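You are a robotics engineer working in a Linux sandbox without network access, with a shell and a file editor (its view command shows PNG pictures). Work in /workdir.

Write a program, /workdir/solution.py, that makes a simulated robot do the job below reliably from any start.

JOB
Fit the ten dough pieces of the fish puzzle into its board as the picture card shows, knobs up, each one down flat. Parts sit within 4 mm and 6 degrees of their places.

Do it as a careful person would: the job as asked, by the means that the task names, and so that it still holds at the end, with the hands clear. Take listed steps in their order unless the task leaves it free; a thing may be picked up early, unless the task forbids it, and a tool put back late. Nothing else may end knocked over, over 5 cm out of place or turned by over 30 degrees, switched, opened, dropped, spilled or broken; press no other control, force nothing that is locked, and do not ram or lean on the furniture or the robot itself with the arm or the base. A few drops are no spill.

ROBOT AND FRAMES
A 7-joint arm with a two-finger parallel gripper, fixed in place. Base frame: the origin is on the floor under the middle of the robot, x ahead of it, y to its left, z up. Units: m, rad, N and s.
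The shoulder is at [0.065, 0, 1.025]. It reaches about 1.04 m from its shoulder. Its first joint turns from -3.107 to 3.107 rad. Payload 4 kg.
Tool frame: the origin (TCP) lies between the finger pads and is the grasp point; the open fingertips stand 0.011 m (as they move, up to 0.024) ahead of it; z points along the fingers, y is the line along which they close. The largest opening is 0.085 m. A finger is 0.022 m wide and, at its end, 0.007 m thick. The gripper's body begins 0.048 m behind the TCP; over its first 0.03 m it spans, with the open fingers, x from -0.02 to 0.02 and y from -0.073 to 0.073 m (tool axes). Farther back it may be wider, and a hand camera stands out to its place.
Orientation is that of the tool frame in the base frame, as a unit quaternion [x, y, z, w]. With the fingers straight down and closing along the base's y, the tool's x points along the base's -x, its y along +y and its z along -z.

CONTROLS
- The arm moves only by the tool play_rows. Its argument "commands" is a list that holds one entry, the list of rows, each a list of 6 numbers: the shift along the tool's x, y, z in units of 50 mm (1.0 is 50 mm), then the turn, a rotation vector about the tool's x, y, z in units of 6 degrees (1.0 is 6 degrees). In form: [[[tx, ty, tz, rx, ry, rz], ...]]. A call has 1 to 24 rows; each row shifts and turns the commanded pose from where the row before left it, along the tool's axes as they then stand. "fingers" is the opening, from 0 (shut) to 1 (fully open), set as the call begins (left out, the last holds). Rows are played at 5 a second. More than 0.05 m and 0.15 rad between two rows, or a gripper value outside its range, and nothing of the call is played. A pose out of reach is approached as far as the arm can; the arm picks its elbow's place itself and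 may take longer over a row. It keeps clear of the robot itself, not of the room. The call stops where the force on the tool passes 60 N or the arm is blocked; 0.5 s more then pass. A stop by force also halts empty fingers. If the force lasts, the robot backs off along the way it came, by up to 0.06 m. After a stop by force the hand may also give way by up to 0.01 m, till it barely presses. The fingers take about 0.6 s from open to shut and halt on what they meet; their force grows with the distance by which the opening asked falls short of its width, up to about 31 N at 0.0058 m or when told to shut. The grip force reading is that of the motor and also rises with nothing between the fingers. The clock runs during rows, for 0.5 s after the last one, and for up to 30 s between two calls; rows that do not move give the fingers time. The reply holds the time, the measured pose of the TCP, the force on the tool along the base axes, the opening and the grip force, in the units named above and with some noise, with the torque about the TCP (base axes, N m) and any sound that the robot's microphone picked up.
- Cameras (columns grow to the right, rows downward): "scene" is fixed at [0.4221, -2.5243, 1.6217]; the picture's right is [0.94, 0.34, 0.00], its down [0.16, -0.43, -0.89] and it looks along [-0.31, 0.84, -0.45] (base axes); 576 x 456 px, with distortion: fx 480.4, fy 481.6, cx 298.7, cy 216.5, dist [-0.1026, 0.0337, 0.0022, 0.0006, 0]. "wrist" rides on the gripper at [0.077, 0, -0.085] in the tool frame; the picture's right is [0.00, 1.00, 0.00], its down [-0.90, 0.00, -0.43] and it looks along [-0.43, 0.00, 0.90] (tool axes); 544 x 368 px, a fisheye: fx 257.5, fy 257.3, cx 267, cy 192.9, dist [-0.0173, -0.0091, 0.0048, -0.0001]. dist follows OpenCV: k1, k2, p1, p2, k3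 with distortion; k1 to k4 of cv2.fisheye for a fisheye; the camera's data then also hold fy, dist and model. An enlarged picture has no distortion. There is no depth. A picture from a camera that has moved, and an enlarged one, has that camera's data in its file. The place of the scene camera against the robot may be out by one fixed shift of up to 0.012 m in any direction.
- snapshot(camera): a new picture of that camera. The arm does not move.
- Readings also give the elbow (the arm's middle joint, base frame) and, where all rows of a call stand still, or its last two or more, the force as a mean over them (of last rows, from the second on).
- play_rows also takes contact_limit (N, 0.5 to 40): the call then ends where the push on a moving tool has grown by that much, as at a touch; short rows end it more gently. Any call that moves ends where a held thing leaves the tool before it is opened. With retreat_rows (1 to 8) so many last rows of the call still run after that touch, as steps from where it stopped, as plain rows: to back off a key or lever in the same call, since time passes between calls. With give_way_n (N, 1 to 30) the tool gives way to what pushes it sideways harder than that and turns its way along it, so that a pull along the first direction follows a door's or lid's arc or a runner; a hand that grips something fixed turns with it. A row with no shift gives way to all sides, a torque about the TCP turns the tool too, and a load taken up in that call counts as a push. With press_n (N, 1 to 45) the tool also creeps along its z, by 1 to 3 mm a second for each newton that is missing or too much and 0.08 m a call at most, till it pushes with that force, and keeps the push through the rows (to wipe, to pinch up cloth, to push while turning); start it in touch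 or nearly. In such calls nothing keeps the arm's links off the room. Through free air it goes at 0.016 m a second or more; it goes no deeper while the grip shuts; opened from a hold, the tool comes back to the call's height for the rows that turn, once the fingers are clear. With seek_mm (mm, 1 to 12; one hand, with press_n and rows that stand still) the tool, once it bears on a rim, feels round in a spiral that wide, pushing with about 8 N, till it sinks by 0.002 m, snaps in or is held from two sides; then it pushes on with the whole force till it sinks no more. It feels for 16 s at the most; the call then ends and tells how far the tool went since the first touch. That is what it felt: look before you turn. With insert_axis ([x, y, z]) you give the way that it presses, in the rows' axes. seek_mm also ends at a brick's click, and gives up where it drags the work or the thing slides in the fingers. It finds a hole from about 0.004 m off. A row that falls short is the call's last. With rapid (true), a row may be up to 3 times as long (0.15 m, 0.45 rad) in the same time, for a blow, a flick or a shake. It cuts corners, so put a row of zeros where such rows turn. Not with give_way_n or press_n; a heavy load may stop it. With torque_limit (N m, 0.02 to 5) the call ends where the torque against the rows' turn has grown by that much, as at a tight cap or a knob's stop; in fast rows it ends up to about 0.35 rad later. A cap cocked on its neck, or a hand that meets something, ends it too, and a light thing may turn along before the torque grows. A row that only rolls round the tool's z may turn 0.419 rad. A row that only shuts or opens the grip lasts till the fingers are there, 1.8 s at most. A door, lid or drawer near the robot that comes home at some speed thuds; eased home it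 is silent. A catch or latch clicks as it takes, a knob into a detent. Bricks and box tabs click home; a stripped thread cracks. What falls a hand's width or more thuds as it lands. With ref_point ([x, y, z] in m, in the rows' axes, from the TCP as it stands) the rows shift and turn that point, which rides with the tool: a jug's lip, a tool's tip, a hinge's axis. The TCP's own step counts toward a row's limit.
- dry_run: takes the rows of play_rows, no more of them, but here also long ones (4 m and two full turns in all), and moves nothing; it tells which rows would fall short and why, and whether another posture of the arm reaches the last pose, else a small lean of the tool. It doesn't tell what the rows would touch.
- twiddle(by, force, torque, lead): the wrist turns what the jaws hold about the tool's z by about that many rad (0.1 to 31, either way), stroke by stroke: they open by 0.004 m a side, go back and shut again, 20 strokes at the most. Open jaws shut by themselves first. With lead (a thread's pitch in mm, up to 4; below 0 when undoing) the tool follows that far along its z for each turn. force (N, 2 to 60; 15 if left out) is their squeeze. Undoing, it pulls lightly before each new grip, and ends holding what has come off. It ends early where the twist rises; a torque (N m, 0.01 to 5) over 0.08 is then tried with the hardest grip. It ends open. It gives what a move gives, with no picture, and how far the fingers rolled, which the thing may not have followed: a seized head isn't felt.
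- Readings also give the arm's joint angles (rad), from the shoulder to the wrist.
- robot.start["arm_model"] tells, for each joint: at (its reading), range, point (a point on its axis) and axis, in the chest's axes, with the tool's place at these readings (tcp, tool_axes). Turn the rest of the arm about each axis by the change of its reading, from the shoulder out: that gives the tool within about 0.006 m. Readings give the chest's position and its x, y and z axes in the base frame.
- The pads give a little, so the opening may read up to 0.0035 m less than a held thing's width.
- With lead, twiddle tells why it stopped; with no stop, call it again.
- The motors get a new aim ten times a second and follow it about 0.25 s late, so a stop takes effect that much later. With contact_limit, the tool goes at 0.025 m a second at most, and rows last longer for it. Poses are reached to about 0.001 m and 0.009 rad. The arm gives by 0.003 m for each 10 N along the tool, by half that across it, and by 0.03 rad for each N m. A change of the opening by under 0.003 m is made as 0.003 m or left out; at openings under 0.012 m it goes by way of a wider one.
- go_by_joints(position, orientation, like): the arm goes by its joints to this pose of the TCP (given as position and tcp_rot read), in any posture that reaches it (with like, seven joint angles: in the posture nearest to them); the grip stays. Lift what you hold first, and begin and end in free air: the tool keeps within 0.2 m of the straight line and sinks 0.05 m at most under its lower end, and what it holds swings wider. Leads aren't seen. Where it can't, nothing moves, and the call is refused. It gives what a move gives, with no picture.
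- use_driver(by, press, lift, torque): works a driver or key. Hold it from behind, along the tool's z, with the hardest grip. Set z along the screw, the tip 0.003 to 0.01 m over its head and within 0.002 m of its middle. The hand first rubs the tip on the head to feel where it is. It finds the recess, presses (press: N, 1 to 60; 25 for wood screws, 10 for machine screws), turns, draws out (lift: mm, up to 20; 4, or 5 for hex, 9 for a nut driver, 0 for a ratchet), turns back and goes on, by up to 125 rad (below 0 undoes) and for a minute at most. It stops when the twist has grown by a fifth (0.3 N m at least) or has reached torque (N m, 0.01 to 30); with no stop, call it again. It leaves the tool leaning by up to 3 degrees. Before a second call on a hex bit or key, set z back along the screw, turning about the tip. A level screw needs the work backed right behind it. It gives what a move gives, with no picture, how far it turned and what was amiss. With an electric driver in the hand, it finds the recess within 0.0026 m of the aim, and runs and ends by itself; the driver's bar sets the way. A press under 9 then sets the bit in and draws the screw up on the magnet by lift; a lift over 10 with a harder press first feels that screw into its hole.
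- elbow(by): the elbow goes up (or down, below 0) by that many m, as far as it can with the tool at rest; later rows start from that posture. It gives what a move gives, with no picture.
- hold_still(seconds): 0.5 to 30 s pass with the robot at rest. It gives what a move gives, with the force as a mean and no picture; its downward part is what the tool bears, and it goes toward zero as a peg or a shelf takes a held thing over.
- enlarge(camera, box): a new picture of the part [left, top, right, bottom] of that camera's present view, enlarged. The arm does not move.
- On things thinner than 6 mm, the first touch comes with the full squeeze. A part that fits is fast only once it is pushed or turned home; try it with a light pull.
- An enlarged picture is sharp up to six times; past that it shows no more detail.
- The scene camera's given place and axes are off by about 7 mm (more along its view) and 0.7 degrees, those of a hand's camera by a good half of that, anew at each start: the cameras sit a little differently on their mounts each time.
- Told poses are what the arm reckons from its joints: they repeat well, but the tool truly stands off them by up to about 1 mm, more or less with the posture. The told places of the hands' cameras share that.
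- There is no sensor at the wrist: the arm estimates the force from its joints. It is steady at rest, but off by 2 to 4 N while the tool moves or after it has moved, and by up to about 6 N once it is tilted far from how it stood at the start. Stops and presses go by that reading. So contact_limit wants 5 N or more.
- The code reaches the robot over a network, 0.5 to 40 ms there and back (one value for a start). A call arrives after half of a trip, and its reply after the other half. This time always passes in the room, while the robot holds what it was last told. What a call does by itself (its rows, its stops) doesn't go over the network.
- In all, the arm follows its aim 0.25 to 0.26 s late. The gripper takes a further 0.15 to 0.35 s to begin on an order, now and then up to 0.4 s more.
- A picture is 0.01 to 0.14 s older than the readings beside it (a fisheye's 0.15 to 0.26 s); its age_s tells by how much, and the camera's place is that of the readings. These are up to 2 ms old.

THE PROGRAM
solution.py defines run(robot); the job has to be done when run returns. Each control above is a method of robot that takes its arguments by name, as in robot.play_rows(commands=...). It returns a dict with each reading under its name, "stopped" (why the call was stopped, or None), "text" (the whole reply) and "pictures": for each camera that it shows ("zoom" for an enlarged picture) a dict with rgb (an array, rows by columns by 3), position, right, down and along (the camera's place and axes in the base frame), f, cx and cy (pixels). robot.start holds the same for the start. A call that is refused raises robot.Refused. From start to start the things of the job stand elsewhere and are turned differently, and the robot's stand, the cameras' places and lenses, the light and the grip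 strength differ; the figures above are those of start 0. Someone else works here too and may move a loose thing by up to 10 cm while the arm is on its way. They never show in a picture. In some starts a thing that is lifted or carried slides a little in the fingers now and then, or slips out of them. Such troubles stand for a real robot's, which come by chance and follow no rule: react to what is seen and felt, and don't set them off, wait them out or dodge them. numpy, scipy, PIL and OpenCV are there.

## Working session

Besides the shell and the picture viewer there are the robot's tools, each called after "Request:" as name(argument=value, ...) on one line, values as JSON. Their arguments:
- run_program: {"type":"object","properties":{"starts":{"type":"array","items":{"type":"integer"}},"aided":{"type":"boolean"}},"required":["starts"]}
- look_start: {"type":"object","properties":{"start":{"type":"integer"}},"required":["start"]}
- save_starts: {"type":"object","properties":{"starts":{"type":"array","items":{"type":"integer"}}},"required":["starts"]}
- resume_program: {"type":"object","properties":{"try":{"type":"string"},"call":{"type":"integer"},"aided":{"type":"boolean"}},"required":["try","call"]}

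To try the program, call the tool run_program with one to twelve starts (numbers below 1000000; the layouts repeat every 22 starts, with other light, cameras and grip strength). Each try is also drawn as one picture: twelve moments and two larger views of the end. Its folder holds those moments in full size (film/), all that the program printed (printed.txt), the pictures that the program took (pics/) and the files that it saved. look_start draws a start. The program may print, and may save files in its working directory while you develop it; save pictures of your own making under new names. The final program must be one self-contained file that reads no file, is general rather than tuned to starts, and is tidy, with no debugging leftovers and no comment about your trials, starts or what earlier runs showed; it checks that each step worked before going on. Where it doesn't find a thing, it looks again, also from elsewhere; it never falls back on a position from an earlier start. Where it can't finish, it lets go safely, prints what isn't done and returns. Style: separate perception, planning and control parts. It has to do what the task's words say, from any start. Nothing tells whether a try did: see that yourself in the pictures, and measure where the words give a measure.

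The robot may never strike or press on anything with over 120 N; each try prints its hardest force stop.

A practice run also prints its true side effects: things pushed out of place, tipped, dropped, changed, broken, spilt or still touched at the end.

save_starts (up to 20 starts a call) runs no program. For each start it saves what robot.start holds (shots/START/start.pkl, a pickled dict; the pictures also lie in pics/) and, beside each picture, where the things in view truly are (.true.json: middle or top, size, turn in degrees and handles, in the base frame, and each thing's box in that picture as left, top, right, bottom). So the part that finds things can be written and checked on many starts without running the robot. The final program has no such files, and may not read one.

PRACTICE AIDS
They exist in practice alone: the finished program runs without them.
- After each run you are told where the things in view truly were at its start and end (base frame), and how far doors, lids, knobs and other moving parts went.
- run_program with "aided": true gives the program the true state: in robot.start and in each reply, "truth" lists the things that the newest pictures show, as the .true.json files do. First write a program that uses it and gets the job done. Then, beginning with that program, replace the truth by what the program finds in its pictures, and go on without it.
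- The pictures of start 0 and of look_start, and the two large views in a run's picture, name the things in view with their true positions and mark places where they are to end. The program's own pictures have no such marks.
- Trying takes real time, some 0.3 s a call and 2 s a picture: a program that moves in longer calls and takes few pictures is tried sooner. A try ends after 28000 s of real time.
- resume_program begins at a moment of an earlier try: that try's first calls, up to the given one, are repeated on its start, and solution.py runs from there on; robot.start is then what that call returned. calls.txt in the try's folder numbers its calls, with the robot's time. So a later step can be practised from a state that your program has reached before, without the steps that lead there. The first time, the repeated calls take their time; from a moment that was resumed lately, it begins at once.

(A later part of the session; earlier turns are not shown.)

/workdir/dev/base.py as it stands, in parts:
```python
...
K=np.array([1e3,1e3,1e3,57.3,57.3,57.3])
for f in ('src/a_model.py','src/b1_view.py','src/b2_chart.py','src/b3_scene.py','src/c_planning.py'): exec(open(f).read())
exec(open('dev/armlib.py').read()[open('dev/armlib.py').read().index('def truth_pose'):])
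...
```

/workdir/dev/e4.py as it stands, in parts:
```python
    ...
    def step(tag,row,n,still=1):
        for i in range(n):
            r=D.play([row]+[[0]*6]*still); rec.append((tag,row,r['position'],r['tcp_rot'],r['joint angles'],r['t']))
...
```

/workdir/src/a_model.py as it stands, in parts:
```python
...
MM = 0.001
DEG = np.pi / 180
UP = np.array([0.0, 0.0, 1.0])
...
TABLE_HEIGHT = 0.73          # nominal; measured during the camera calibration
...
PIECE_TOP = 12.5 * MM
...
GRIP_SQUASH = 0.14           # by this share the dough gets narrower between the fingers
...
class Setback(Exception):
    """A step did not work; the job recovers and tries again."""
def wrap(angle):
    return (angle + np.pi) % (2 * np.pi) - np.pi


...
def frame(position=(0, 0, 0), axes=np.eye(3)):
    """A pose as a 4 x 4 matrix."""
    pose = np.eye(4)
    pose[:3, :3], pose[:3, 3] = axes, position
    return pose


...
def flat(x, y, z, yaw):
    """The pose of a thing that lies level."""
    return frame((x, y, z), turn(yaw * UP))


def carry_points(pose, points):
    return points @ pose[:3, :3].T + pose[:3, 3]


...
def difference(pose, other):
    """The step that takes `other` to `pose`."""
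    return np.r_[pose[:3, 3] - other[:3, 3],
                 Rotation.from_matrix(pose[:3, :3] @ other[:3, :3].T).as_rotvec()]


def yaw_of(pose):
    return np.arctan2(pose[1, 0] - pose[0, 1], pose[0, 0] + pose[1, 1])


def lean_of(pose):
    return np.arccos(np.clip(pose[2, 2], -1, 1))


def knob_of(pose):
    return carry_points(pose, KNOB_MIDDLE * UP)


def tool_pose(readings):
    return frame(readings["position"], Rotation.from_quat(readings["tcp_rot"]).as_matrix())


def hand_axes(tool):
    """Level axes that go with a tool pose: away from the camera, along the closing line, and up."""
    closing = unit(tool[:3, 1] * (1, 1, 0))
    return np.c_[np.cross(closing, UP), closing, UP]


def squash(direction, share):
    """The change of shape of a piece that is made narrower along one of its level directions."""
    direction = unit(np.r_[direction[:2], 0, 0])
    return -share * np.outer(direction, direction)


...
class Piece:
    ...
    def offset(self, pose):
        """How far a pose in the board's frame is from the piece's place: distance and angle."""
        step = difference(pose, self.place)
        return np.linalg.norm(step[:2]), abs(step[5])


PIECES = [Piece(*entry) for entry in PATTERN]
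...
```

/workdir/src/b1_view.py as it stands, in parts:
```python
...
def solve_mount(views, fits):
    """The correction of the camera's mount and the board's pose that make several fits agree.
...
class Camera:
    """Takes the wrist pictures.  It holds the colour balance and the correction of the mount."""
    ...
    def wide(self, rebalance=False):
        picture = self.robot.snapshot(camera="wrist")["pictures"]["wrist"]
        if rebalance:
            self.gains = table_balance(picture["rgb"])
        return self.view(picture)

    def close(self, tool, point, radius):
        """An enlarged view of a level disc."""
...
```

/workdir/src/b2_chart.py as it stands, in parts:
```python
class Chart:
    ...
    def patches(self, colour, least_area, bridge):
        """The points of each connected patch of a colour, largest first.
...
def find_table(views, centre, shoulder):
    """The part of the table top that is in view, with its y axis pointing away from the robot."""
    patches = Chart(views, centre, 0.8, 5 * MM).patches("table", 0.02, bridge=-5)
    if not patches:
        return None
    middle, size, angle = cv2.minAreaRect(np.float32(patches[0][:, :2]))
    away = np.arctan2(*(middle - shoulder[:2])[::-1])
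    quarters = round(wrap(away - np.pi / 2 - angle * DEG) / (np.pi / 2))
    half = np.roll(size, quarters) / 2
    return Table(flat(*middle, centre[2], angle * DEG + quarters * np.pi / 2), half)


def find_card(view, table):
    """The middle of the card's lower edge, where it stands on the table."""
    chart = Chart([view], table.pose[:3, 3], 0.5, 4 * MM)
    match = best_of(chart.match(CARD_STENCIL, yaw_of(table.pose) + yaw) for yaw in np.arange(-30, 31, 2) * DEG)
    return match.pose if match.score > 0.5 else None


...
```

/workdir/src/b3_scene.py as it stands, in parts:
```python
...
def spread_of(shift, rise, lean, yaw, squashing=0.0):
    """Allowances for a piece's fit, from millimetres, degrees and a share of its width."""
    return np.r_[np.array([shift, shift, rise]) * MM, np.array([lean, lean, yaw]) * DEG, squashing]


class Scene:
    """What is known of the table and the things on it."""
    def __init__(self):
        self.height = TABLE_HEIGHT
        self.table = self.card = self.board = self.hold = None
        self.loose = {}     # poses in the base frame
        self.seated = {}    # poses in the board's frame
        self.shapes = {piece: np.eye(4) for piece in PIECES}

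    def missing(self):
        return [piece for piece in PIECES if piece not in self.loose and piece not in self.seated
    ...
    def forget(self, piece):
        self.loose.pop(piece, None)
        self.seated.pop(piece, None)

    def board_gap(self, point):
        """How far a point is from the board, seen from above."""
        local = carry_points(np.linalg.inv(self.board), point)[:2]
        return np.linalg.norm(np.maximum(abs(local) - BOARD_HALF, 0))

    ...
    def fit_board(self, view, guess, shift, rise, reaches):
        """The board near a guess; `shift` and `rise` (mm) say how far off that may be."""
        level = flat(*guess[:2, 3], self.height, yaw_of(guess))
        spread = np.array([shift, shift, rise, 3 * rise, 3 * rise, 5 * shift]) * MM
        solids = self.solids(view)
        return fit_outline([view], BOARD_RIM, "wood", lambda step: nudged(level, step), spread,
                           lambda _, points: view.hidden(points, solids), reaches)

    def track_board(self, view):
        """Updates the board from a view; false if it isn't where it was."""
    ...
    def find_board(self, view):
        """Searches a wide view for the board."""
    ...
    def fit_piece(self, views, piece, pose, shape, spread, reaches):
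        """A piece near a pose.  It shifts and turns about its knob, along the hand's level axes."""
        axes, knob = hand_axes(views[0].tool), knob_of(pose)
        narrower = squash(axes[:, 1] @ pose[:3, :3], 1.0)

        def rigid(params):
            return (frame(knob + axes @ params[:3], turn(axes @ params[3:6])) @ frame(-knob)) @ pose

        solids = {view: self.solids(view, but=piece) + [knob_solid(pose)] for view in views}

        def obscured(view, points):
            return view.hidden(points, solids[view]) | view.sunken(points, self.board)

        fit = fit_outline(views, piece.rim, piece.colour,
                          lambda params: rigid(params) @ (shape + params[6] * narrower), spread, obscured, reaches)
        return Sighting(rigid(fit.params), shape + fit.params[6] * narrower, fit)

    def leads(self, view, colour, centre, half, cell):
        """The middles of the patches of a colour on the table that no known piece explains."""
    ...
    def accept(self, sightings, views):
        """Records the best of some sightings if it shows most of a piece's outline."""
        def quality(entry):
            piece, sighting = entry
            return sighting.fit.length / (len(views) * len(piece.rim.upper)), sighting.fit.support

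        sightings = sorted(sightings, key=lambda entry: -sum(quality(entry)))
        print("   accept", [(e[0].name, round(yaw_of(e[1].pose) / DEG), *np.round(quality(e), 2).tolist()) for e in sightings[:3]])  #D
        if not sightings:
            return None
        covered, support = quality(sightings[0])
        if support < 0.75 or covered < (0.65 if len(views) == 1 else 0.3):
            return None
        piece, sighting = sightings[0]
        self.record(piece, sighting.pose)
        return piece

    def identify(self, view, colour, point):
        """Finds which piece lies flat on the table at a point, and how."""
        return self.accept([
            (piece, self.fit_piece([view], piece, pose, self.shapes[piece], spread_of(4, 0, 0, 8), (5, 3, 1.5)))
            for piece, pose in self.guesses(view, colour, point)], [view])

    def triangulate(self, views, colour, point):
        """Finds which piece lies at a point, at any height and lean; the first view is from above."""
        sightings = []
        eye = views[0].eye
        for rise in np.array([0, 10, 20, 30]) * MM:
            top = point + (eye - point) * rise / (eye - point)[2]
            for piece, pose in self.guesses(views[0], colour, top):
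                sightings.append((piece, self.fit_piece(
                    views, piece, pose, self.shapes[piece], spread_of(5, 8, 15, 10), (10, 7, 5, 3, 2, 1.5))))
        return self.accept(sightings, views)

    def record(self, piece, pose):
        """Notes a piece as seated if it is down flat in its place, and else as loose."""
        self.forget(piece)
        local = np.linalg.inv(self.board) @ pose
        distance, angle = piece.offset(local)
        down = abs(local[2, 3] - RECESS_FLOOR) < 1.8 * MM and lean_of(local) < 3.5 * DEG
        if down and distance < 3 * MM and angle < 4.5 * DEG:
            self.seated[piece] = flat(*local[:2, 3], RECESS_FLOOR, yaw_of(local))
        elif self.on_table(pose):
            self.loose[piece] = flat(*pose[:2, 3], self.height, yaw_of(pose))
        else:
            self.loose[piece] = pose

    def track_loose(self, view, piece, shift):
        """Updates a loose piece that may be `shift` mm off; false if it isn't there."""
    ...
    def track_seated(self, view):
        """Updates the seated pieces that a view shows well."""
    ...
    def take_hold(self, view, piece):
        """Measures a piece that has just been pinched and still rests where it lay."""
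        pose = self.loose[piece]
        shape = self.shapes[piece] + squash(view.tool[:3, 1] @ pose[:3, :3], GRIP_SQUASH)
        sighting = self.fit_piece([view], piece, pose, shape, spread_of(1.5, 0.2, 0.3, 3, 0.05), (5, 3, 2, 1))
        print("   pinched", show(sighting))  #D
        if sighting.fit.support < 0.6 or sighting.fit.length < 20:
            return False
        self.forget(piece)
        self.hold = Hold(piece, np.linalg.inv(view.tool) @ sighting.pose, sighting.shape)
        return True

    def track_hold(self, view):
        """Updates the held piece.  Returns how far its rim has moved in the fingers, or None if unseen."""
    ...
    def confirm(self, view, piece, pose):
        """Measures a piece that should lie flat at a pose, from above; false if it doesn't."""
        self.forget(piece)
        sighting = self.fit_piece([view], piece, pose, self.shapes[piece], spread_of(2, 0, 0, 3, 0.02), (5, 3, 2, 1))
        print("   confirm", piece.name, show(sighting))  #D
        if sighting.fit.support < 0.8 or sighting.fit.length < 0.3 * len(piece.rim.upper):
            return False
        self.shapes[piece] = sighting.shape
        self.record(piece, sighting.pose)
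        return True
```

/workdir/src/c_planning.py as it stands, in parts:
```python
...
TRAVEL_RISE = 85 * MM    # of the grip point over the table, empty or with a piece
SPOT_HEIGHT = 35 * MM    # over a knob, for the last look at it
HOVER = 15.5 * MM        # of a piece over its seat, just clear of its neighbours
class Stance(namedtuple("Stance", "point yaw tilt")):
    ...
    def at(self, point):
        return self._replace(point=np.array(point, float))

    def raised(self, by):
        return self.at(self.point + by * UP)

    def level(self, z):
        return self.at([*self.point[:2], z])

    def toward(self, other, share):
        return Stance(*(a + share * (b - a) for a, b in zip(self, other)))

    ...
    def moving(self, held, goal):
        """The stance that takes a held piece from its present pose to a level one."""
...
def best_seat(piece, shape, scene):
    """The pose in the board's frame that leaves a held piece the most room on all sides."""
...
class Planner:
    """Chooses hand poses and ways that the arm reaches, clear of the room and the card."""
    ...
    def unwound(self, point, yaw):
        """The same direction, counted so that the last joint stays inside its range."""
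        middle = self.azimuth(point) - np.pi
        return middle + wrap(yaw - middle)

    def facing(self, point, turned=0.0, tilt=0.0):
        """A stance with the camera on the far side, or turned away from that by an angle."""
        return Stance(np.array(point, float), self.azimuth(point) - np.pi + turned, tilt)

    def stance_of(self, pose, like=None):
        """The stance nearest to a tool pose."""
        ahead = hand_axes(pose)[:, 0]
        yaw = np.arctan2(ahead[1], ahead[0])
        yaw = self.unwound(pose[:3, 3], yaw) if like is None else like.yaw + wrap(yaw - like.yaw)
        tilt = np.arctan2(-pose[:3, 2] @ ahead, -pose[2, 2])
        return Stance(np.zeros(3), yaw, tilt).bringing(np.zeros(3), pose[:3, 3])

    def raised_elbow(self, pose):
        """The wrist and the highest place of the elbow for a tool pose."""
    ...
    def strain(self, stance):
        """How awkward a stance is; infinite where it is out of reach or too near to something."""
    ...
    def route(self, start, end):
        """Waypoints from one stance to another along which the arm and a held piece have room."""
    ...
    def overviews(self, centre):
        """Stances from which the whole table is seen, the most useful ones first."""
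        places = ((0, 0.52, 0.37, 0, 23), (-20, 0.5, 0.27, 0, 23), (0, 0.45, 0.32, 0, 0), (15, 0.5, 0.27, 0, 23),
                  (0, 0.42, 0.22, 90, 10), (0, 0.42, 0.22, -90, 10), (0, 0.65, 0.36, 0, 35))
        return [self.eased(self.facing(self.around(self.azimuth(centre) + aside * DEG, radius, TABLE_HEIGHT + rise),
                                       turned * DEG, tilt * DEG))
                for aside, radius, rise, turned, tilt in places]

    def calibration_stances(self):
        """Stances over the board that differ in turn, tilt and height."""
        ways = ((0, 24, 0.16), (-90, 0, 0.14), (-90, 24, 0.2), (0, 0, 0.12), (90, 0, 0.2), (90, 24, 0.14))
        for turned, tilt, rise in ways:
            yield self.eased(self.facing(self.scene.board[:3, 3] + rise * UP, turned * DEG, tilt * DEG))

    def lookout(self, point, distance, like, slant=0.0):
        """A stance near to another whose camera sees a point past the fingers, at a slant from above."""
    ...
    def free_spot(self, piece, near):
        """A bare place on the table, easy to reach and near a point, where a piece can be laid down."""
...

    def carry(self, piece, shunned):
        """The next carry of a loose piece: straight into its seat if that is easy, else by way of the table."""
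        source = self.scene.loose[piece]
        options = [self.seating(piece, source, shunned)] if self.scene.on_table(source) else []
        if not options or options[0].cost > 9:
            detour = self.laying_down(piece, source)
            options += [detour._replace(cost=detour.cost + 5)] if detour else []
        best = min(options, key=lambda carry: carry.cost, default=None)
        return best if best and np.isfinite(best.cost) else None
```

```bash
cd /workdir; python - <<'E'
p='src/b2_chart.py'; s=open(p).read()
s=s.replace("np.float32(patches[0][:, :2])","np.float32(np.concatenate(patches)[:, :2])")
open(p,'w').write(s)
p='src/b3_scene.py'; s=open(p).read()
s=s.replace('''        self.shapes = {piece: np.eye(4) for piece in PIECES}
''','''        self.shapes = {piece: np.eye(4) for piece in PIECES}
        self.pinched = {piece: np.zeros(3) for piece in PIECES}   # the last grip's line, in the piece's frame
''')
s=s.replace("narrower = squash(axes[:, 1] @ pose[:3, :3], 1.0)","narrower = squash(self.pinched[piece], 1.0)")
s=s.replace('''        shape = self.shapes[piece] + squash(view.tool[:3, 1] @ pose[:3, :3], GRIP_SQUASH)
''','''        self.pinched[piece] = view.tool[:3, 1] @ pose[:3, :3]
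        shape = self.shapes[piece] + squash(self.pinched[piece], GRIP_SQUASH)
''')
s=s.replace("spread_of(4, 0, 0, 8), (5, 3, 1.5)","spread_of(4, 0, 0, 8, 0.03), (5, 3, 1.5)")
s=s.replace("spread_of(5, 8, 15, 10), (10","spread_of(5, 8, 15, 10, 0.02), (10")
s=s.replace('''        piece, sighting = sightings[0]
        self.record(piece, sighting.pose)
''','''        piece, sighting = sightings[0]
        self.record(piece, sighting)
''')
s=s.replace('''    def record(self, piece, pose):
        """Notes a piece as seated if it is down flat in its place, and else as loose."""
        self.forget(piece)
''','''    def record(self, piece, sighting):
        """Notes a piece as seated if it is down flat in its place, and else as loose."""
        self.forget(piece)
        pose, self.shapes[piece] = sighting.pose, sighting.shape
''')
s=s.replace('''        self.shapes[piece] = sighting.shape
        self.record(piece, sighting.pose)
''','''        self.record(piece, sighting)
''')
s=s.replace("spread_of(2, 0, 0, 3, 0.02), (5, 3, 2, 1)","spread_of(2, 0, 0, 3, 0.03), (6, 3, 2, 1)")
open(p,'w').write(s)
p='src/c_planning.py'; s=open(p).read()
s=s.replace('''    def stance_of(self, pose, like=None):''','''    def stance_of(self, pose):''')
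s=s.replace('''        yaw = np.arctan2(ahead[1], ahead[0])
        yaw = self.unwound(pose[:3, 3], yaw) if like is None else like.yaw + wrap(yaw - like.yaw)
''','''        yaw = self.unwound(pose[:3, 3], np.arctan2(ahead[1], ahead[0]))
''')
s=s.replace('''    def carry(self, piece, shunned):''','''    def setting_down(self, stance):
        """A stance near the present one and a pose on the table for the piece that is held."""
        held = stance.pose() @ self.scene.hold.pose
        spot = self.free_spot(self.scene.hold.piece, held[:3, 3])
        goals = [flat(*spot, yaw) for yaw in self.YAWS]
        ends = [stance.moving(held, goal) for goal in goals]
        ends = [end._replace(yaw=self.unwound(spot, end.yaw)) for end in ends]
        return min(zip(ends, goals), key=lambda pair: self.strain(pair[0]) + 0.3 * (pair[0].yaw - stance.yaw) ** 2)

    def carry(self, piece, shunned):''')
open(p,'w').write(s)
E
cat > src/d_control.py <<'E'


# ======================================================================
# Control
# ======================================================================

FULL_OPENING = 85 * MM
OPEN = 28 * MM           # around a knob
RELEASE = 23 * MM        # among the other knobs
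PINCH = 10.85 * MM       # holds a knob with less force than dents the dough
LEAST_GRIP = 1.0         # N; below it nothing is held


class Arm:
    """Moves the hand from stance to stance and works the fingers."""

    def __init__(self, robot, planner):
        self.robot, self.planner = robot, planner
        self.readings = robot.start
        self.stance = planner.stance_of(self.pose())

    def pose(self):
        return tool_pose(self.readings)

    def opening(self):
        return self.readings["grip_width"]

    def grips(self):
        return self.readings["grip_force"] > LEAST_GRIP and 4 * MM < self.opening() < 17 * MM

    def note(self, reply):
        self.readings = reply
        if reply["stopped"]:
            self.stance = self.planner.stance_of(self.pose())
            raise Setback(f"the arm stopped: {reply['stopped']}")

    def play(self, rows, **options):
        for first in range(0, len(rows), 24):
            self.note(self.robot.play_rows(commands=[np.array(rows[first:first + 24], float).tolist()], **options))

    def rest(self, seconds=0.4, **options):
        self.play(np.zeros((round(5 * seconds), 6)), **options)

    def fingers(self, opening):
        self.rest(0.2, fingers=float(opening / FULL_OPENING))

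    def gauge(self, opening):
        """Where the free fingers really stop when asked for an opening.

        They move in steps of about a millimetre, and hold steadily only if asked for no less than a step.
        """
        self.fingers(OPEN)
        self.fingers(opening)
        reached = self.opening()
        self.fingers(OPEN)
        return reached + 0.15 * MM

    def follow(self, way, step, angle, **options):
        """Goes through stances in rows of at most `step` and `angle`."""
        rows, pose, start = [], self.pose(), self.stance
        for end in way:
            turning = np.hypot(end.yaw - start.yaw, end.tilt - start.tilt)
            count = int(max(np.linalg.norm(end.point - start.point) / step, turning / angle)) + 1
            for share in np.arange(1, count + 1) / count:
                following = start.toward(end, share).pose()
                change = np.linalg.inv(pose) @ following
                rows.append(np.r_[change[:3, 3] / (50 * MM), Rotation.from_matrix(change[:3, :3]).as_rotvec() / (6 * DEG)])
                pose = following
            start = end
        self.play(rows, **options)
        self.stance = start
        error = difference(self.pose(), pose)
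        if np.linalg.norm(error[:3]) > 12 * MM or np.linalg.norm(error[3:]) > 5 * DEG:
            self.stance = self.planner.stance_of(self.pose())
            raise Setback("the arm fell short of its aim")

    def settle(self, goal):
        """Makes a short move exactly and comes to rest."""
        pose = goal.pose()
        try:
            self.note(self.robot.go_by_joints(
                position=pose[:3, 3].tolist(), orientation=Rotation.from_matrix(pose[:3, :3]).as_quat().tolist(),
                like=self.readings["joint angles"]))
            self.stance = goal
        except self.robot.Refused as refusal:
            print("   REFUSED", refusal)  #D
            self.follow([goal], 5 * MM, 2 * DEG)
        self.rest()

    def rise(self, height):
        if self.stance.point[2] < height - MM:
            self.follow([self.stance.level(height)], 12 * MM, 2 * DEG)

    def travel(self, goal, height, laden=False):
        """Goes to a stance, keeping at least at a height on the way."""
        self.rise(height)
        above = goal.level(max(goal.point[2], height))
        way = self.planner.route(self.stance, above) + [goal] * (above.point[2] > goal.point[2])
        self.follow(way, *((20 * MM, 4.5 * DEG) if laden else (35 * MM, 7 * DEG)))
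        sag = self.planner.raised_elbow(self.pose())[1][2] - self.readings["elbow"][2]
        print("   travel", len(way), np.round(difference(self.pose(), goal.pose()) * K, 1), "sag %.3f" % sag, self.readings["joint angles"])  #D
        if sag > 0.05:
            self.note(self.robot.elbow(by=float(sag)))
        self.settle(goal)


class Job:
    """The steps of the job, each one checked by the camera."""

    ATTEMPTS = 8     # carries of one piece

    def __init__(self, robot):
        self.scene = Scene()
        self.camera = Camera(robot, lambda: self.arm.opening())
        self.planner = Planner(robot.start, self.scene, self.camera.in_tool)
        self.arm = Arm(robot, self.planner)
        self.attempts = dict.fromkeys(PIECES, 0)
        self.pinches = dict.fromkeys(PIECES, PINCH)
        self.shunned = {piece: [] for piece in PIECES}
        self.last_seen = {}

    def travel_height(self):
        hold = self.scene.hold
        droop = hold.piece.radius * np.sin(lean_of(self.arm.pose() @ hold.pose)) if hold else 0
        return self.scene.height + TRAVEL_RISE + droop

    def go(self, stance):
        self.arm.travel(stance, self.travel_height(), laden=self.scene.hold is not None)

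    def look(self, point, radius):
        return self.camera.close(self.arm.pose(), point, radius)

    def look_down(self, point, distance, radius, slant=0.0):
        self.go(self.planner.lookout(point, distance, self.arm.stance, slant))
        return self.look(point, radius)

    # ---- finding things ----

    def table_in(self, views):
        return find_table(views, np.r_[views[0].eye[:2], TABLE_HEIGHT], self.planner.shoulder)

    def find_work(self):
        """Finds the table, the card and the board."""
        table = self.table_in([self.camera.view(self.camera.first)])
        self.arm.fingers(OPEN)
        for turned in np.array([0, 90, -90]) * DEG:
            if table is None:
                self.go(self.planner.facing(self.arm.stance.point, turned, 15 * DEG))
                table = self.table_in([self.camera.wide(rebalance=True)])
        if table is None:
            raise Setback("the table was not found")

        scene, views = self.scene, []
        for stance in self.planner.overviews(table.pose[:3, 3]):
            self.go(stance)
            views.append(self.camera.wide(rebalance=not views))
            scene.table = self.table_in(views) or table
            if scene.card is None:
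                scene.card = find_card(views[-1], scene.table)
            if scene.board is None:
                scene.find_board(views[-1])
            if len(views) > 1 and scene.card is not None and scene.board is not None:
                return
        if scene.board is None:
            raise Setback("the board was not found")

    def watch_board(self, view):
        """Updates the board from a view; if it has been moved, finds it again and returns false."""
        if self.scene.track_board(view):
            return True
        if not self.scene.find_board(self.camera.wide()):
            if self.scene.hold:
                raise Setback("the board is not where it was")
            for stance in self.planner.overviews(self.scene.table.pose[:3, 3]):
                self.go(stance)
                if self.scene.find_board(self.camera.wide()):
                    break
        return False

    def calibrate(self):
        """Measures how the camera sits on the hand, from views of the board."""
        scene = self.scene
        for _ in range(4):
            views, fits = [], []
            for stance in self.planner.calibration_stances():
                self.go(stance)
                view = self.look(scene.board[:3, 3], 0.13)
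                fit = scene.fit_board(view, scene.board, 10, 6, (14, 8, 4, 2, 1))
                print("   cal", np.round(fit.params * K, 1), round(fit.support, 2), fit.length)  #D
                if fit.support < 0.6 or fit.length < 100:
                    self.watch_board(view)
                    break
                views.append(view)
                fits.append(fit)
            else:
                mount, board, misfit = solve_mount(views, fits)
                print("   mount", np.round(difference(mount, np.eye(4)) * K, 2), np.round(board[:3, 3], 4), round(misfit, 2))  #D
                if misfit < 2.5:
                    self.camera.mount, scene.board, scene.height = mount, board, board[2, 3]
                    return
                scene.board = fits[-1].pose
        raise Setback("the views of the board do not agree")

    def examine(self, colour, point):
        """Takes a close look at a patch of colour, from two sides if it doesn't lie flat on the table."""
        scene = self.scene
        above = self.look_down(point, 0.2, 0.11)
        point = min(scene.leads(above, colour, point, 0.1, 2 * MM),
                    key=lambda lead: np.linalg.norm(lead - point), default=None)
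        if point is None or scene.board_gap(point) > 0.02 and scene.identify(above, colour, point):
            return
        scene.track_board(above)
        scene.triangulate([above, self.look_down(point, 0.2, 0.09, slant=25 * DEG)], colour, point)

    def spot(self, thorough):
        """Looks for the missing pieces from where the hand is."""
        scene, view = self.scene, self.camera.wide()
        doubtful = []
        for colour in dict.fromkeys(piece.colour for piece in scene.missing()):
            for point in scene.leads(view, colour, scene.table.pose[:3, 3], 0.56, 3 * MM):
                if any(piece.colour == colour for piece in scene.missing()):
                    gap = scene.board_gap(point)
                    found = gap > 0.02 and scene.identify(self.look(point, 0.06), colour, point)
                    if not found and (thorough or gap < 0.04 and any(self.attempts.values())):
                        doubtful.append((colour, point))
        for colour, point in doubtful:
            if any(piece.colour == colour for piece in scene.missing()):
                self.examine(colour, point)

    def search(self):
        """Looks for the missing pieces, first where they were last seen and then all over the table."""
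        scene, planner = self.scene, self.planner
        for thorough in (False, True):
            nearby = [planner.lookout(self.last_seen[piece], 0.28, self.arm.stance)
                      for piece in scene.missing() if piece in self.last_seen]
            for stance in nearby + planner.overviews(scene.table.pose[:3, 3]):
                if not scene.missing():
                    return
                self.go(stance)
                self.spot(thorough)

    def inspect(self, piece, pose):
        """Checks from above that a piece lies flat at a pose."""
        self.last_seen[piece] = pose[:3, 3]
        local = np.linalg.inv(self.scene.board) @ pose
        view = self.look_down(pose[:3, 3] + PIECE_TOP * UP, 0.18, 0.09)
        if self.scene.board_gap(pose[:3, 3]) == 0:
            self.watch_board(view)
            pose = self.scene.board @ local
        if not self.scene.confirm(view, piece, pose):
            self.examine(piece.colour, pose[:3, 3] + PIECE_TOP * UP)

    # ---- handling a piece ----

    def pick(self, piece, stance):
        scene, arm = self.scene, self.arm
        point = self.last_seen[piece] = scene.loose[piece][:3, 3]
        self.go(stance.raised(SPOT_HEIGHT))
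        pinch = arm.gauge(self.pinches[piece])
        if not scene.track_loose(self.look(point + PIECE_TOP * UP, 0.07), piece, 3):
            scene.forget(piece)
            raise Setback("it is not where it was")
        arm.settle(stance.at(knob_of(scene.loose[piece])))
        arm.fingers(pinch)
        print("   pinch", round(pinch * 1e3, 2), arm.opening(), arm.readings["grip_force"])  #D
        arm.rest(3)
        print("   steady", arm.opening(), arm.readings["grip_force"])  #D
        seen = scene.take_hold(self.look(point + PIECE_TOP * UP, 0.065), piece)
        if not seen:
            scene.forget(piece)
            raise Setback("it is not between the fingers")
        if arm.readings["grip_force"] < 1.5 * LEAST_GRIP:
            self.pinches[piece] -= MM
            scene.loose[piece], scene.hold = arm.pose() @ scene.hold.pose, None
            raise Setback("the grip is too weak")
        arm.rise(max(self.travel_height(), arm.stance.point[2] + 0.04))

    def held_pose(self):
        return self.arm.pose() @ self.scene.hold.pose

    def bring(self, goal, rise):
        """Moves the held piece to a height over a level pose."""
        self.arm.settle(self.arm.stance.moving(self.held_pose(), frame(rise * UP) @ goal))

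    def release(self):
        self.arm.fingers(RELEASE)
        self.arm.rest()
        self.scene.hold = None
        self.arm.rise(self.travel_height())

    def lay_down(self, stance, goal):
        """Puts the held piece on the table."""
        scene, piece = self.scene, self.scene.hold.piece
        self.go(stance.level(self.travel_height()))
        scene.track_hold(self.look(self.held_pose()[:3, 3], 0.075))
        self.bring(goal, 0.03)
        self.bring(goal, piece.radius * np.sin(lean_of(self.held_pose())) + 0.5 * MM)
        self.release()
        self.inspect(piece, goal)

    def align(self):
        """Brings the held piece just over its seat, and returns the seat."""
        scene, piece = self.scene, self.scene.hold.piece
        for _ in range(7):
            held = self.held_pose()
            view = self.look((held[:3, 3] + carry_points(scene.board, piece.place[:3, 3])) / 2, 0.095)
            if scene.track_hold(view) is None:
                raise Setback("it is not seen in the fingers")
            if not self.watch_board(view):
                stance = self.arm.stance.moving(self.held_pose(), scene.board @ piece.place)
                if not np.isfinite(self.planner.strain(stance)):
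                    raise Setback("its seat is out of reach with this grip")
                self.go(stance.level(self.travel_height()))
                continue
            scene.track_seated(view)
            seat = scene.board @ best_seat(piece, scene.hold.shape, scene)
            held = self.held_pose()
            knob = carry_points(np.linalg.inv(self.arm.stance.pose()), knob_of(held) - 0 * UP)
            slide = np.linalg.norm(knob_of(held) - self.arm.stance.point)
            askew = abs(held[:3, 2] @ hand_axes(view.tool)[:, 1])
            error = difference(held, frame(HOVER * UP) @ seat)
            print("   align", np.round(error * K, 2), "seat", np.round(difference(np.linalg.inv(scene.board) @ seat, piece.place) * K, 2)[[0, 1, 5]], "slide %.1f" % (slide * 1e3), self.arm.readings["grip_force"])  #D
            if slide > 5 * MM or askew > 3 * DEG or lean_of(held) > 12 * DEG:
                raise Setback("it has slid in the fingers")
            if np.linalg.norm(error[:2]) + abs(error[5]) * piece.radius < 0.45 * MM and abs(error[2]) < 2 * MM:
                return seat
            self.bring(seat, HOVER)
        if np.linalg.norm(error[:2]) + abs(error[5]) * piece.radius > MM:
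            raise Setback("it does not come to rest over its seat")
        return seat

    def seat(self, stance):
        """Lowers the held piece into its seat, and lifts it again if it catches on an edge."""
        scene, arm, piece = self.scene, self.arm, self.scene.hold.piece
        self.go(stance.level(self.travel_height()))
        for _ in range(3):
            seat = self.align()
            over, rise = arm.stance, (self.held_pose() - seat)[2, 3]
            arm.settle(over.raised(5.5 * MM - rise))
            moved = scene.track_hold(self.look(seat[:3, 3] + PIECE_TOP * UP, 0.065))
            print("   half down", moved, arm.readings["grip_force"], arm.readings["force"])  #D
            if moved is None or moved < 2 * MM:
                arm.settle(over.raised(0.3 * MM - rise))
                self.release()
                self.inspect(piece, seat)
                return
            arm.settle(over.raised(8 * MM))
        raise Setback("it catches on an edge")

    def recover(self):
        """After a setback, lays down what is still held and gets the hand clear."""
        scene, arm = self.scene, self.arm
        for _ in range(3):
            try:
                arm.rest()
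                if scene.hold and arm.grips():
                    arm.rise(self.travel_height())
                    self.lay_down(*self.planner.setting_down(arm.stance))
                    return
                if scene.hold:
                    self.last_seen[scene.hold.piece] = np.r_[arm.stance.point[:2], scene.height]
                self.release()
                return
            except Setback as setback:
                print(f"While recovering, {setback}.")

    # ---- the whole job ----

    def next_carry(self):
        """The piece to move next and its carry: first what lies on the board, then what is easiest."""
        scene = self.scene
        waiting = [piece for piece in scene.loose if self.attempts[piece] < self.ATTEMPTS]
        in_the_way = [piece for piece in waiting if scene.board_gap(scene.loose[piece][:3, 3]) < piece.radius / 2]
        for group in (in_the_way, waiting):
            carries = [(piece, self.planner.carry(piece, self.shunned[piece])) for piece in group]
            carries = [(piece, carry) for piece, carry in carries if carry]
            if carries:
                return min(carries, key=lambda entry: entry[1].cost - 2 * scene.loose[entry[0]][2, 3] / PIECE_TOP)
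        return None, None

    def fit_pieces(self):
        self.search()
        while True:
            piece, carry = self.next_carry()
            if piece is None:
                return
            self.attempts[piece] += 1
            missing = self.scene.missing()
            print("CARRY", piece.name, round(carry.cost, 1), round(carry.start.tilt / DEG), carry.stopover is not None, "t", self.arm.readings["t"])  #D
            try:
                grip = carry.start.yaw - yaw_of(self.scene.loose[piece])
                self.pick(piece, carry.start)
                if carry.stopover is None:
                    self.shunned[piece].append(grip)
                    self.seat(carry.end)
                else:
                    self.lay_down(carry.end, carry.stopover)
            except Setback as setback:
                print(f"The {piece.name}: {setback}.")
                self.recover()
            if self.scene.missing() != missing:
                self.search()

    def check_board(self):
        """Looks at the whole board once more, and leaves the hand high over it."""
        scene = self.scene
        for _ in range(2):
            centre = scene.board[:3, 3]
            self.go(self.planner.lookout(centre, 0.27, self.planner.facing(centre)))
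            if self.watch_board(self.look(centre, 0.15)):
                break
        poses = {piece: scene.board @ pose for piece, pose in scene.seated.items()}
        unsure = [piece for piece, pose in poses.items()
                  if not scene.confirm(self.look(pose[:3, 3] + PIECE_TOP * UP, 0.06), piece, pose)]
        for piece in unsure:
            self.inspect(piece, poses[piece])

    def run(self):
        calibrated = False
        for _ in range(4):
            try:
                if not calibrated:
                    self.find_work()
                    self.calibrate()
                    calibrated = True
                self.fit_pieces()
                self.check_board()
                if len(self.scene.seated) == len(PIECES):
                    break
            except Setback as setback:
                print(f"Setback: {setback}.")
                self.recover()
        left = [piece.name for piece in PIECES if piece not in self.scene.seated]
        print(f"Not in place: {', '.join(left)}." if left else "All ten pieces are down flat in their places.")


def run(robot):
    Job(robot).run()
E
cat > src/z_dev.py <<'E'


import pickle, builtins, time, traceback
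K = np.array([1e3, 1e3, 1e3, 57.3, 57.3, 57.3])
np.set_printoptions(precision=3, suppress=True, linewidth=200, legacy='1.25')
def show(s): return f"{np.round(s.fit.params*np.r_[K,100],2)} {s.fit.support:.2f} {s.fit.length}"
_LOG = []
_out = open('out.txt', 'w')
def print(*a, **k):
    builtins.print(*a, file=_out, flush=True)
    if not str(a[0]).startswith(('  ', 'CARRY')): builtins.print(*a)
class Proxy:
    def __init__(s, robot): s.r = robot; s.start = robot.start; s.Refused = robot.Refused; s.n = 0; s.last = robot.start
    def __getattr__(s, name):
        def call(**kw):
            r = getattr(s.r, name)(**kw); s.n += 1
            if name in ('snapshot', 'enlarge'):
                sc = s.job.scene; ix = PIECES.index
                pic = dict(r['pictures']['wrist' if name == 'snapshot' else 'zoom']); pic['rgb'] = cv2.imencode('.png', pic['rgb'])[1]
                _LOG.append(dict(n=s.n, pic=pic, truth=r.get('truth'), grip=s.last['grip_width'], gf=s.last['grip_force'], tool=tool_pose(s.last), gains=s.job.camera.gains, mount=s.job.camera.mount,
                    tag=[f.name for f in traceback.extract_stack() if f.name not in ('call', 'close', 'wide', 'look', 'look_down')][-1],
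                    scene=dict(height=sc.height, table=sc.table and tuple(sc.table), card=sc.card, board=sc.board, hold=sc.hold and (ix(sc.hold.piece), *sc.hold[1:]),
                               **{k: {ix(p): v for p, v in getattr(sc, k).items()} for k in ('loose', 'seated', 'shapes', 'pinched')})))
                print('  pic', len(_LOG) - 1, _LOG[-1]['tag'], 'call', s.n, 't', s.last['t'])
            else: s.last = r
            return r
        return call
def run(robot):
    p = Proxy(robot); p.job = Job(p); t = time.time()
    try: p.job.run()
    finally:
        pickle.dump(_LOG, open('log.pkl', 'wb')); sc = p.job.scene
        builtins.print('calls', p.n, 'pics', len(_LOG), 'real %.0f' % (time.time() - t), 'attempts', list(p.job.attempts.values()))
        if sc.seated: builtins.print('worst offset', np.round(np.max([q.offset(v) for q, v in sc.seated.items()], 0) * [1e3, 57.3], 2))
E
cat > dev/build.sh <<'E'
#!/bin/bash
cd /workdir
if [ "$1" = final ]; then
  cat src/a_model.py src/b1_view.py src/b2_chart.py src/b3_scene.py src/c_planning.py src/d_control.py | grep -v '#D$' > solution.py
else
  cat src/a_model.py src/b1_view.py src/b2_chart.py src/b3_scene.py src/c_planning.py src/d_control.py src/z_dev.py > solution.py
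fi
python -m py_compile solution.py && wc -l solution.py
E
chmod +x dev/build.sh; dev/build.sh; python -m pyflakes solution.py 2>&1 | head
```

```text
1652 solution.py
python3.13: No module named pyflakes
```

Request:
run_program(starts=[0], aided=true)

```text
start 0: the program crashed; ended at 1 s after 1 calls; force stops 0; side effects: none; picture: runs/023_start0/film.png
truly, at the start (base frame, m): puzzle board middle [0.47, 0.436, 0.738], turned -43.0 degrees; puzzle piece middle [0.701, 0.204, 0.747], turned -49.0 degrees; puzzle piece middle [0.408, 0.248, 0.747], turned -160.0 degrees; puzzle piece middle [0.459, 0.137, 0.747], turned 34.0 degrees; puzzle piece middle [0.308, 0.74, 0.747], turned 21.0 degrees; puzzle piece middle [0.532, 0.074, 0.747], turned -75.0 degrees; puzzle piece middle [0.222, 0.676, 0.747], turned 166.0 degrees; puzzle piece middle [0.56, 0.203, 0.747], turned 51.0 degrees; puzzle piece middle [0.212, 0.435, 0.747], turned 80.0 degrees; puzzle piece middle [0.629, 0.29, 0.747], turned -131.0 degrees; puzzle piece middle [0.089, 0.548, 0.747], turned 162.0 degrees
truly, at the end (base frame, m): puzzle board middle [0.47, 0.436, 0.738], turned -43.0 degrees; puzzle piece middle [0.408, 0.248, 0.747], turned -160.0 degrees; puzzle piece middle [0.459, 0.137, 0.747], turned 34.0 degrees; puzzle piece middle [0.308, 0.74, 0.747], turned 21.0 degrees; puzzle piece middle [0.532, 0.074, 0.747], turned -75.0 degrees; puzzle piece middle [0.222, 0.676, 0.747], turned 166.0 degrees; puzzle piece middle [0.56, 0.203, 0.747], turned 51.0 degrees; puzzle piece middle [0.212, 0.435, 0.747], turned 80.0 degrees; puzzle piece middle [0.629, 0.29, 0.747], turned -131.0 degrees; puzzle piece middle [0.089, 0.548, 0.747], turned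 162.0 degrees
calls 1 pics 0 real 0 attempts [0, 0, 0, 0, 0, 0, 0, 0, 0, 0]
Traceback (most recent call last):
  File "solution.py", line 1648, in run
    try: p.job.run()
         ~~~~~~~~~^^
  File "solution.py", line 1603, in run
    self.find_work()
    ~~~~~~~~~~~~~~^^
  File "solution.py", line 1335, in find_work
    self.go(stance)
    ~~~~~~~^^^^^^^^
  File "solution.py", line 1308, in go
    self.arm.travel(stance, self.travel_height(), laden=self.scene.hold is not None)
    ~~~~~~~~~~~~~~~^^^^^^^^^^^^^^^^^^^^^^^^^^^^^^^^^^^^^^^^^^^^^^^^^^^^^^^^^^^^^^^^^
  File "solution.py", line 1278, in travel
    way = self.planner.route(self.stance, above) + [goal] * (above.point[2] > goal.point[2])
                                                   ~~~~~~~^~~~~~~~~~~~~~~~~~~~~~~~~~~~~~~~~~
TypeError: can't multiply sequence by non-int of type 'numpy.bool'
```

```bash
cd /workdir; python - <<'E'
p='src/d_control.py'; s=open(p).read()
s=s.replace('''        way = self.planner.route(self.stance, above) + [goal] * (above.point[2] > goal.point[2])
''','''        way = self.planner.route(self.stance, above) + ([goal] if goal.point[2] < height else [])
''')
s=s.replace('''            knob = carry_points(np.linalg.inv(self.arm.stance.pose()), knob_of(held) - 0 * UP)
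''','')
open(p,'w').write(s)
E
dev/build.sh; wc -l src/*
```

```text
1651 solution.py
  223 src/a_model.py
  294 src/b1_view.py
  117 src/b2_chart.py
  235 src/b3_scene.py
  311 src/c_planning.py
  437 src/d_control.py
   34 src/z_dev.py
 1651 total
```

Request:
run_program(starts=[0], aided=true)

```text
start 0: the program ran to its end; ended at 4085 s after 3691 calls; force stops 0; side effects: none; picture: runs/024_start0/film.png
truly, at the start (base frame, m): puzzle board middle [0.47, 0.436, 0.738], turned -43.0 degrees; puzzle piece middle [0.701, 0.204, 0.747], turned -49.0 degrees; puzzle piece middle [0.408, 0.248, 0.747], turned -160.0 degrees; puzzle piece middle [0.459, 0.137, 0.747], turned 34.0 degrees; puzzle piece middle [0.308, 0.74, 0.747], turned 21.0 degrees; puzzle piece middle [0.532, 0.074, 0.747], turned -75.0 degrees; puzzle piece middle [0.222, 0.676, 0.747], turned 166.0 degrees; puzzle piece middle [0.56, 0.203, 0.747], turned 51.0 degrees; puzzle piece middle [0.212, 0.435, 0.747], turned 80.0 degrees; puzzle piece middle [0.629, 0.29, 0.747], turned -131.0 degrees; puzzle piece middle [0.089, 0.548, 0.747], turned 162.0 degrees
truly, at the end (base frame, m): puzzle board middle [0.47, 0.436, 0.738], turned -43.0 degrees; puzzle piece middle [0.401, 0.5, 0.755], turned -43.0 degrees; puzzle piece middle [0.458, 0.486, 0.755], turned -43.0 degrees; puzzle piece middle [0.421, 0.446, 0.755], turned -43.0 degrees; puzzle piece middle [0.308, 0.74, 0.747], turned 22.0 degrees; puzzle piece middle [0.531, 0.074, 0.747], turned -74.0 degrees; puzzle piece middle [0.508, 0.403, 0.755], turned -42.0 degrees; puzzle piece middle [0.56, 0.203, 0.747], turned 51.0 degrees; puzzle piece middle [0.522, 0.35, 0.755], turned -42.0 degrees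; puzzle piece middle [0.528, 0.479, 0.755], turned -45.0 degrees; puzzle piece middle [0.429, 0.381, 0.755], turned -42.0 degrees; picture card middle [0.612, 0.7, 0.858], turned -44.0 degrees
truly, parts that move: mini oven door turns from 0 (shut) to 88 (open) degrees: -0 at the start, -0 to -0 on the way, -0 at the end; top drawer slides from 0 (shut) to 475 (open) mm: 0 at the start, 0 to 0 on the way, 0 at the end; second drawer slides from 0 (shut) to 475 (open) mm: 0 at the start, 0 to 0 on the way, 0 at the end
The orange upper middle: the arm stopped: stopped in row 9: the held thing left the tool; the commanded pose is now the measured one.
The orange upper middle: it is not where it was.
The purple upper tail: the arm stopped: stopped in row 12: the held thing left the tool; the commanded pose is now the measured one.
The purple upper tail: it is not where it was.
The red belly fin: the arm stopped: stopped in row 21: the held thing left the tool; the commanded pose is now the measured one.
The pink lower middle: the arm stopped: stopped in row 7: the held thing left the tool; the commanded pose is now the measured one.
The pink lower middle: it is not where it was.
Not in place: orange upper middle, pink lower middle, purple upper tail.
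calls 3691 pics 981 real 1640 attempts [1, 1, 1, 2, 2, 1, 2, 3, 1, 2]
worst offset [1.13 1.73]
```

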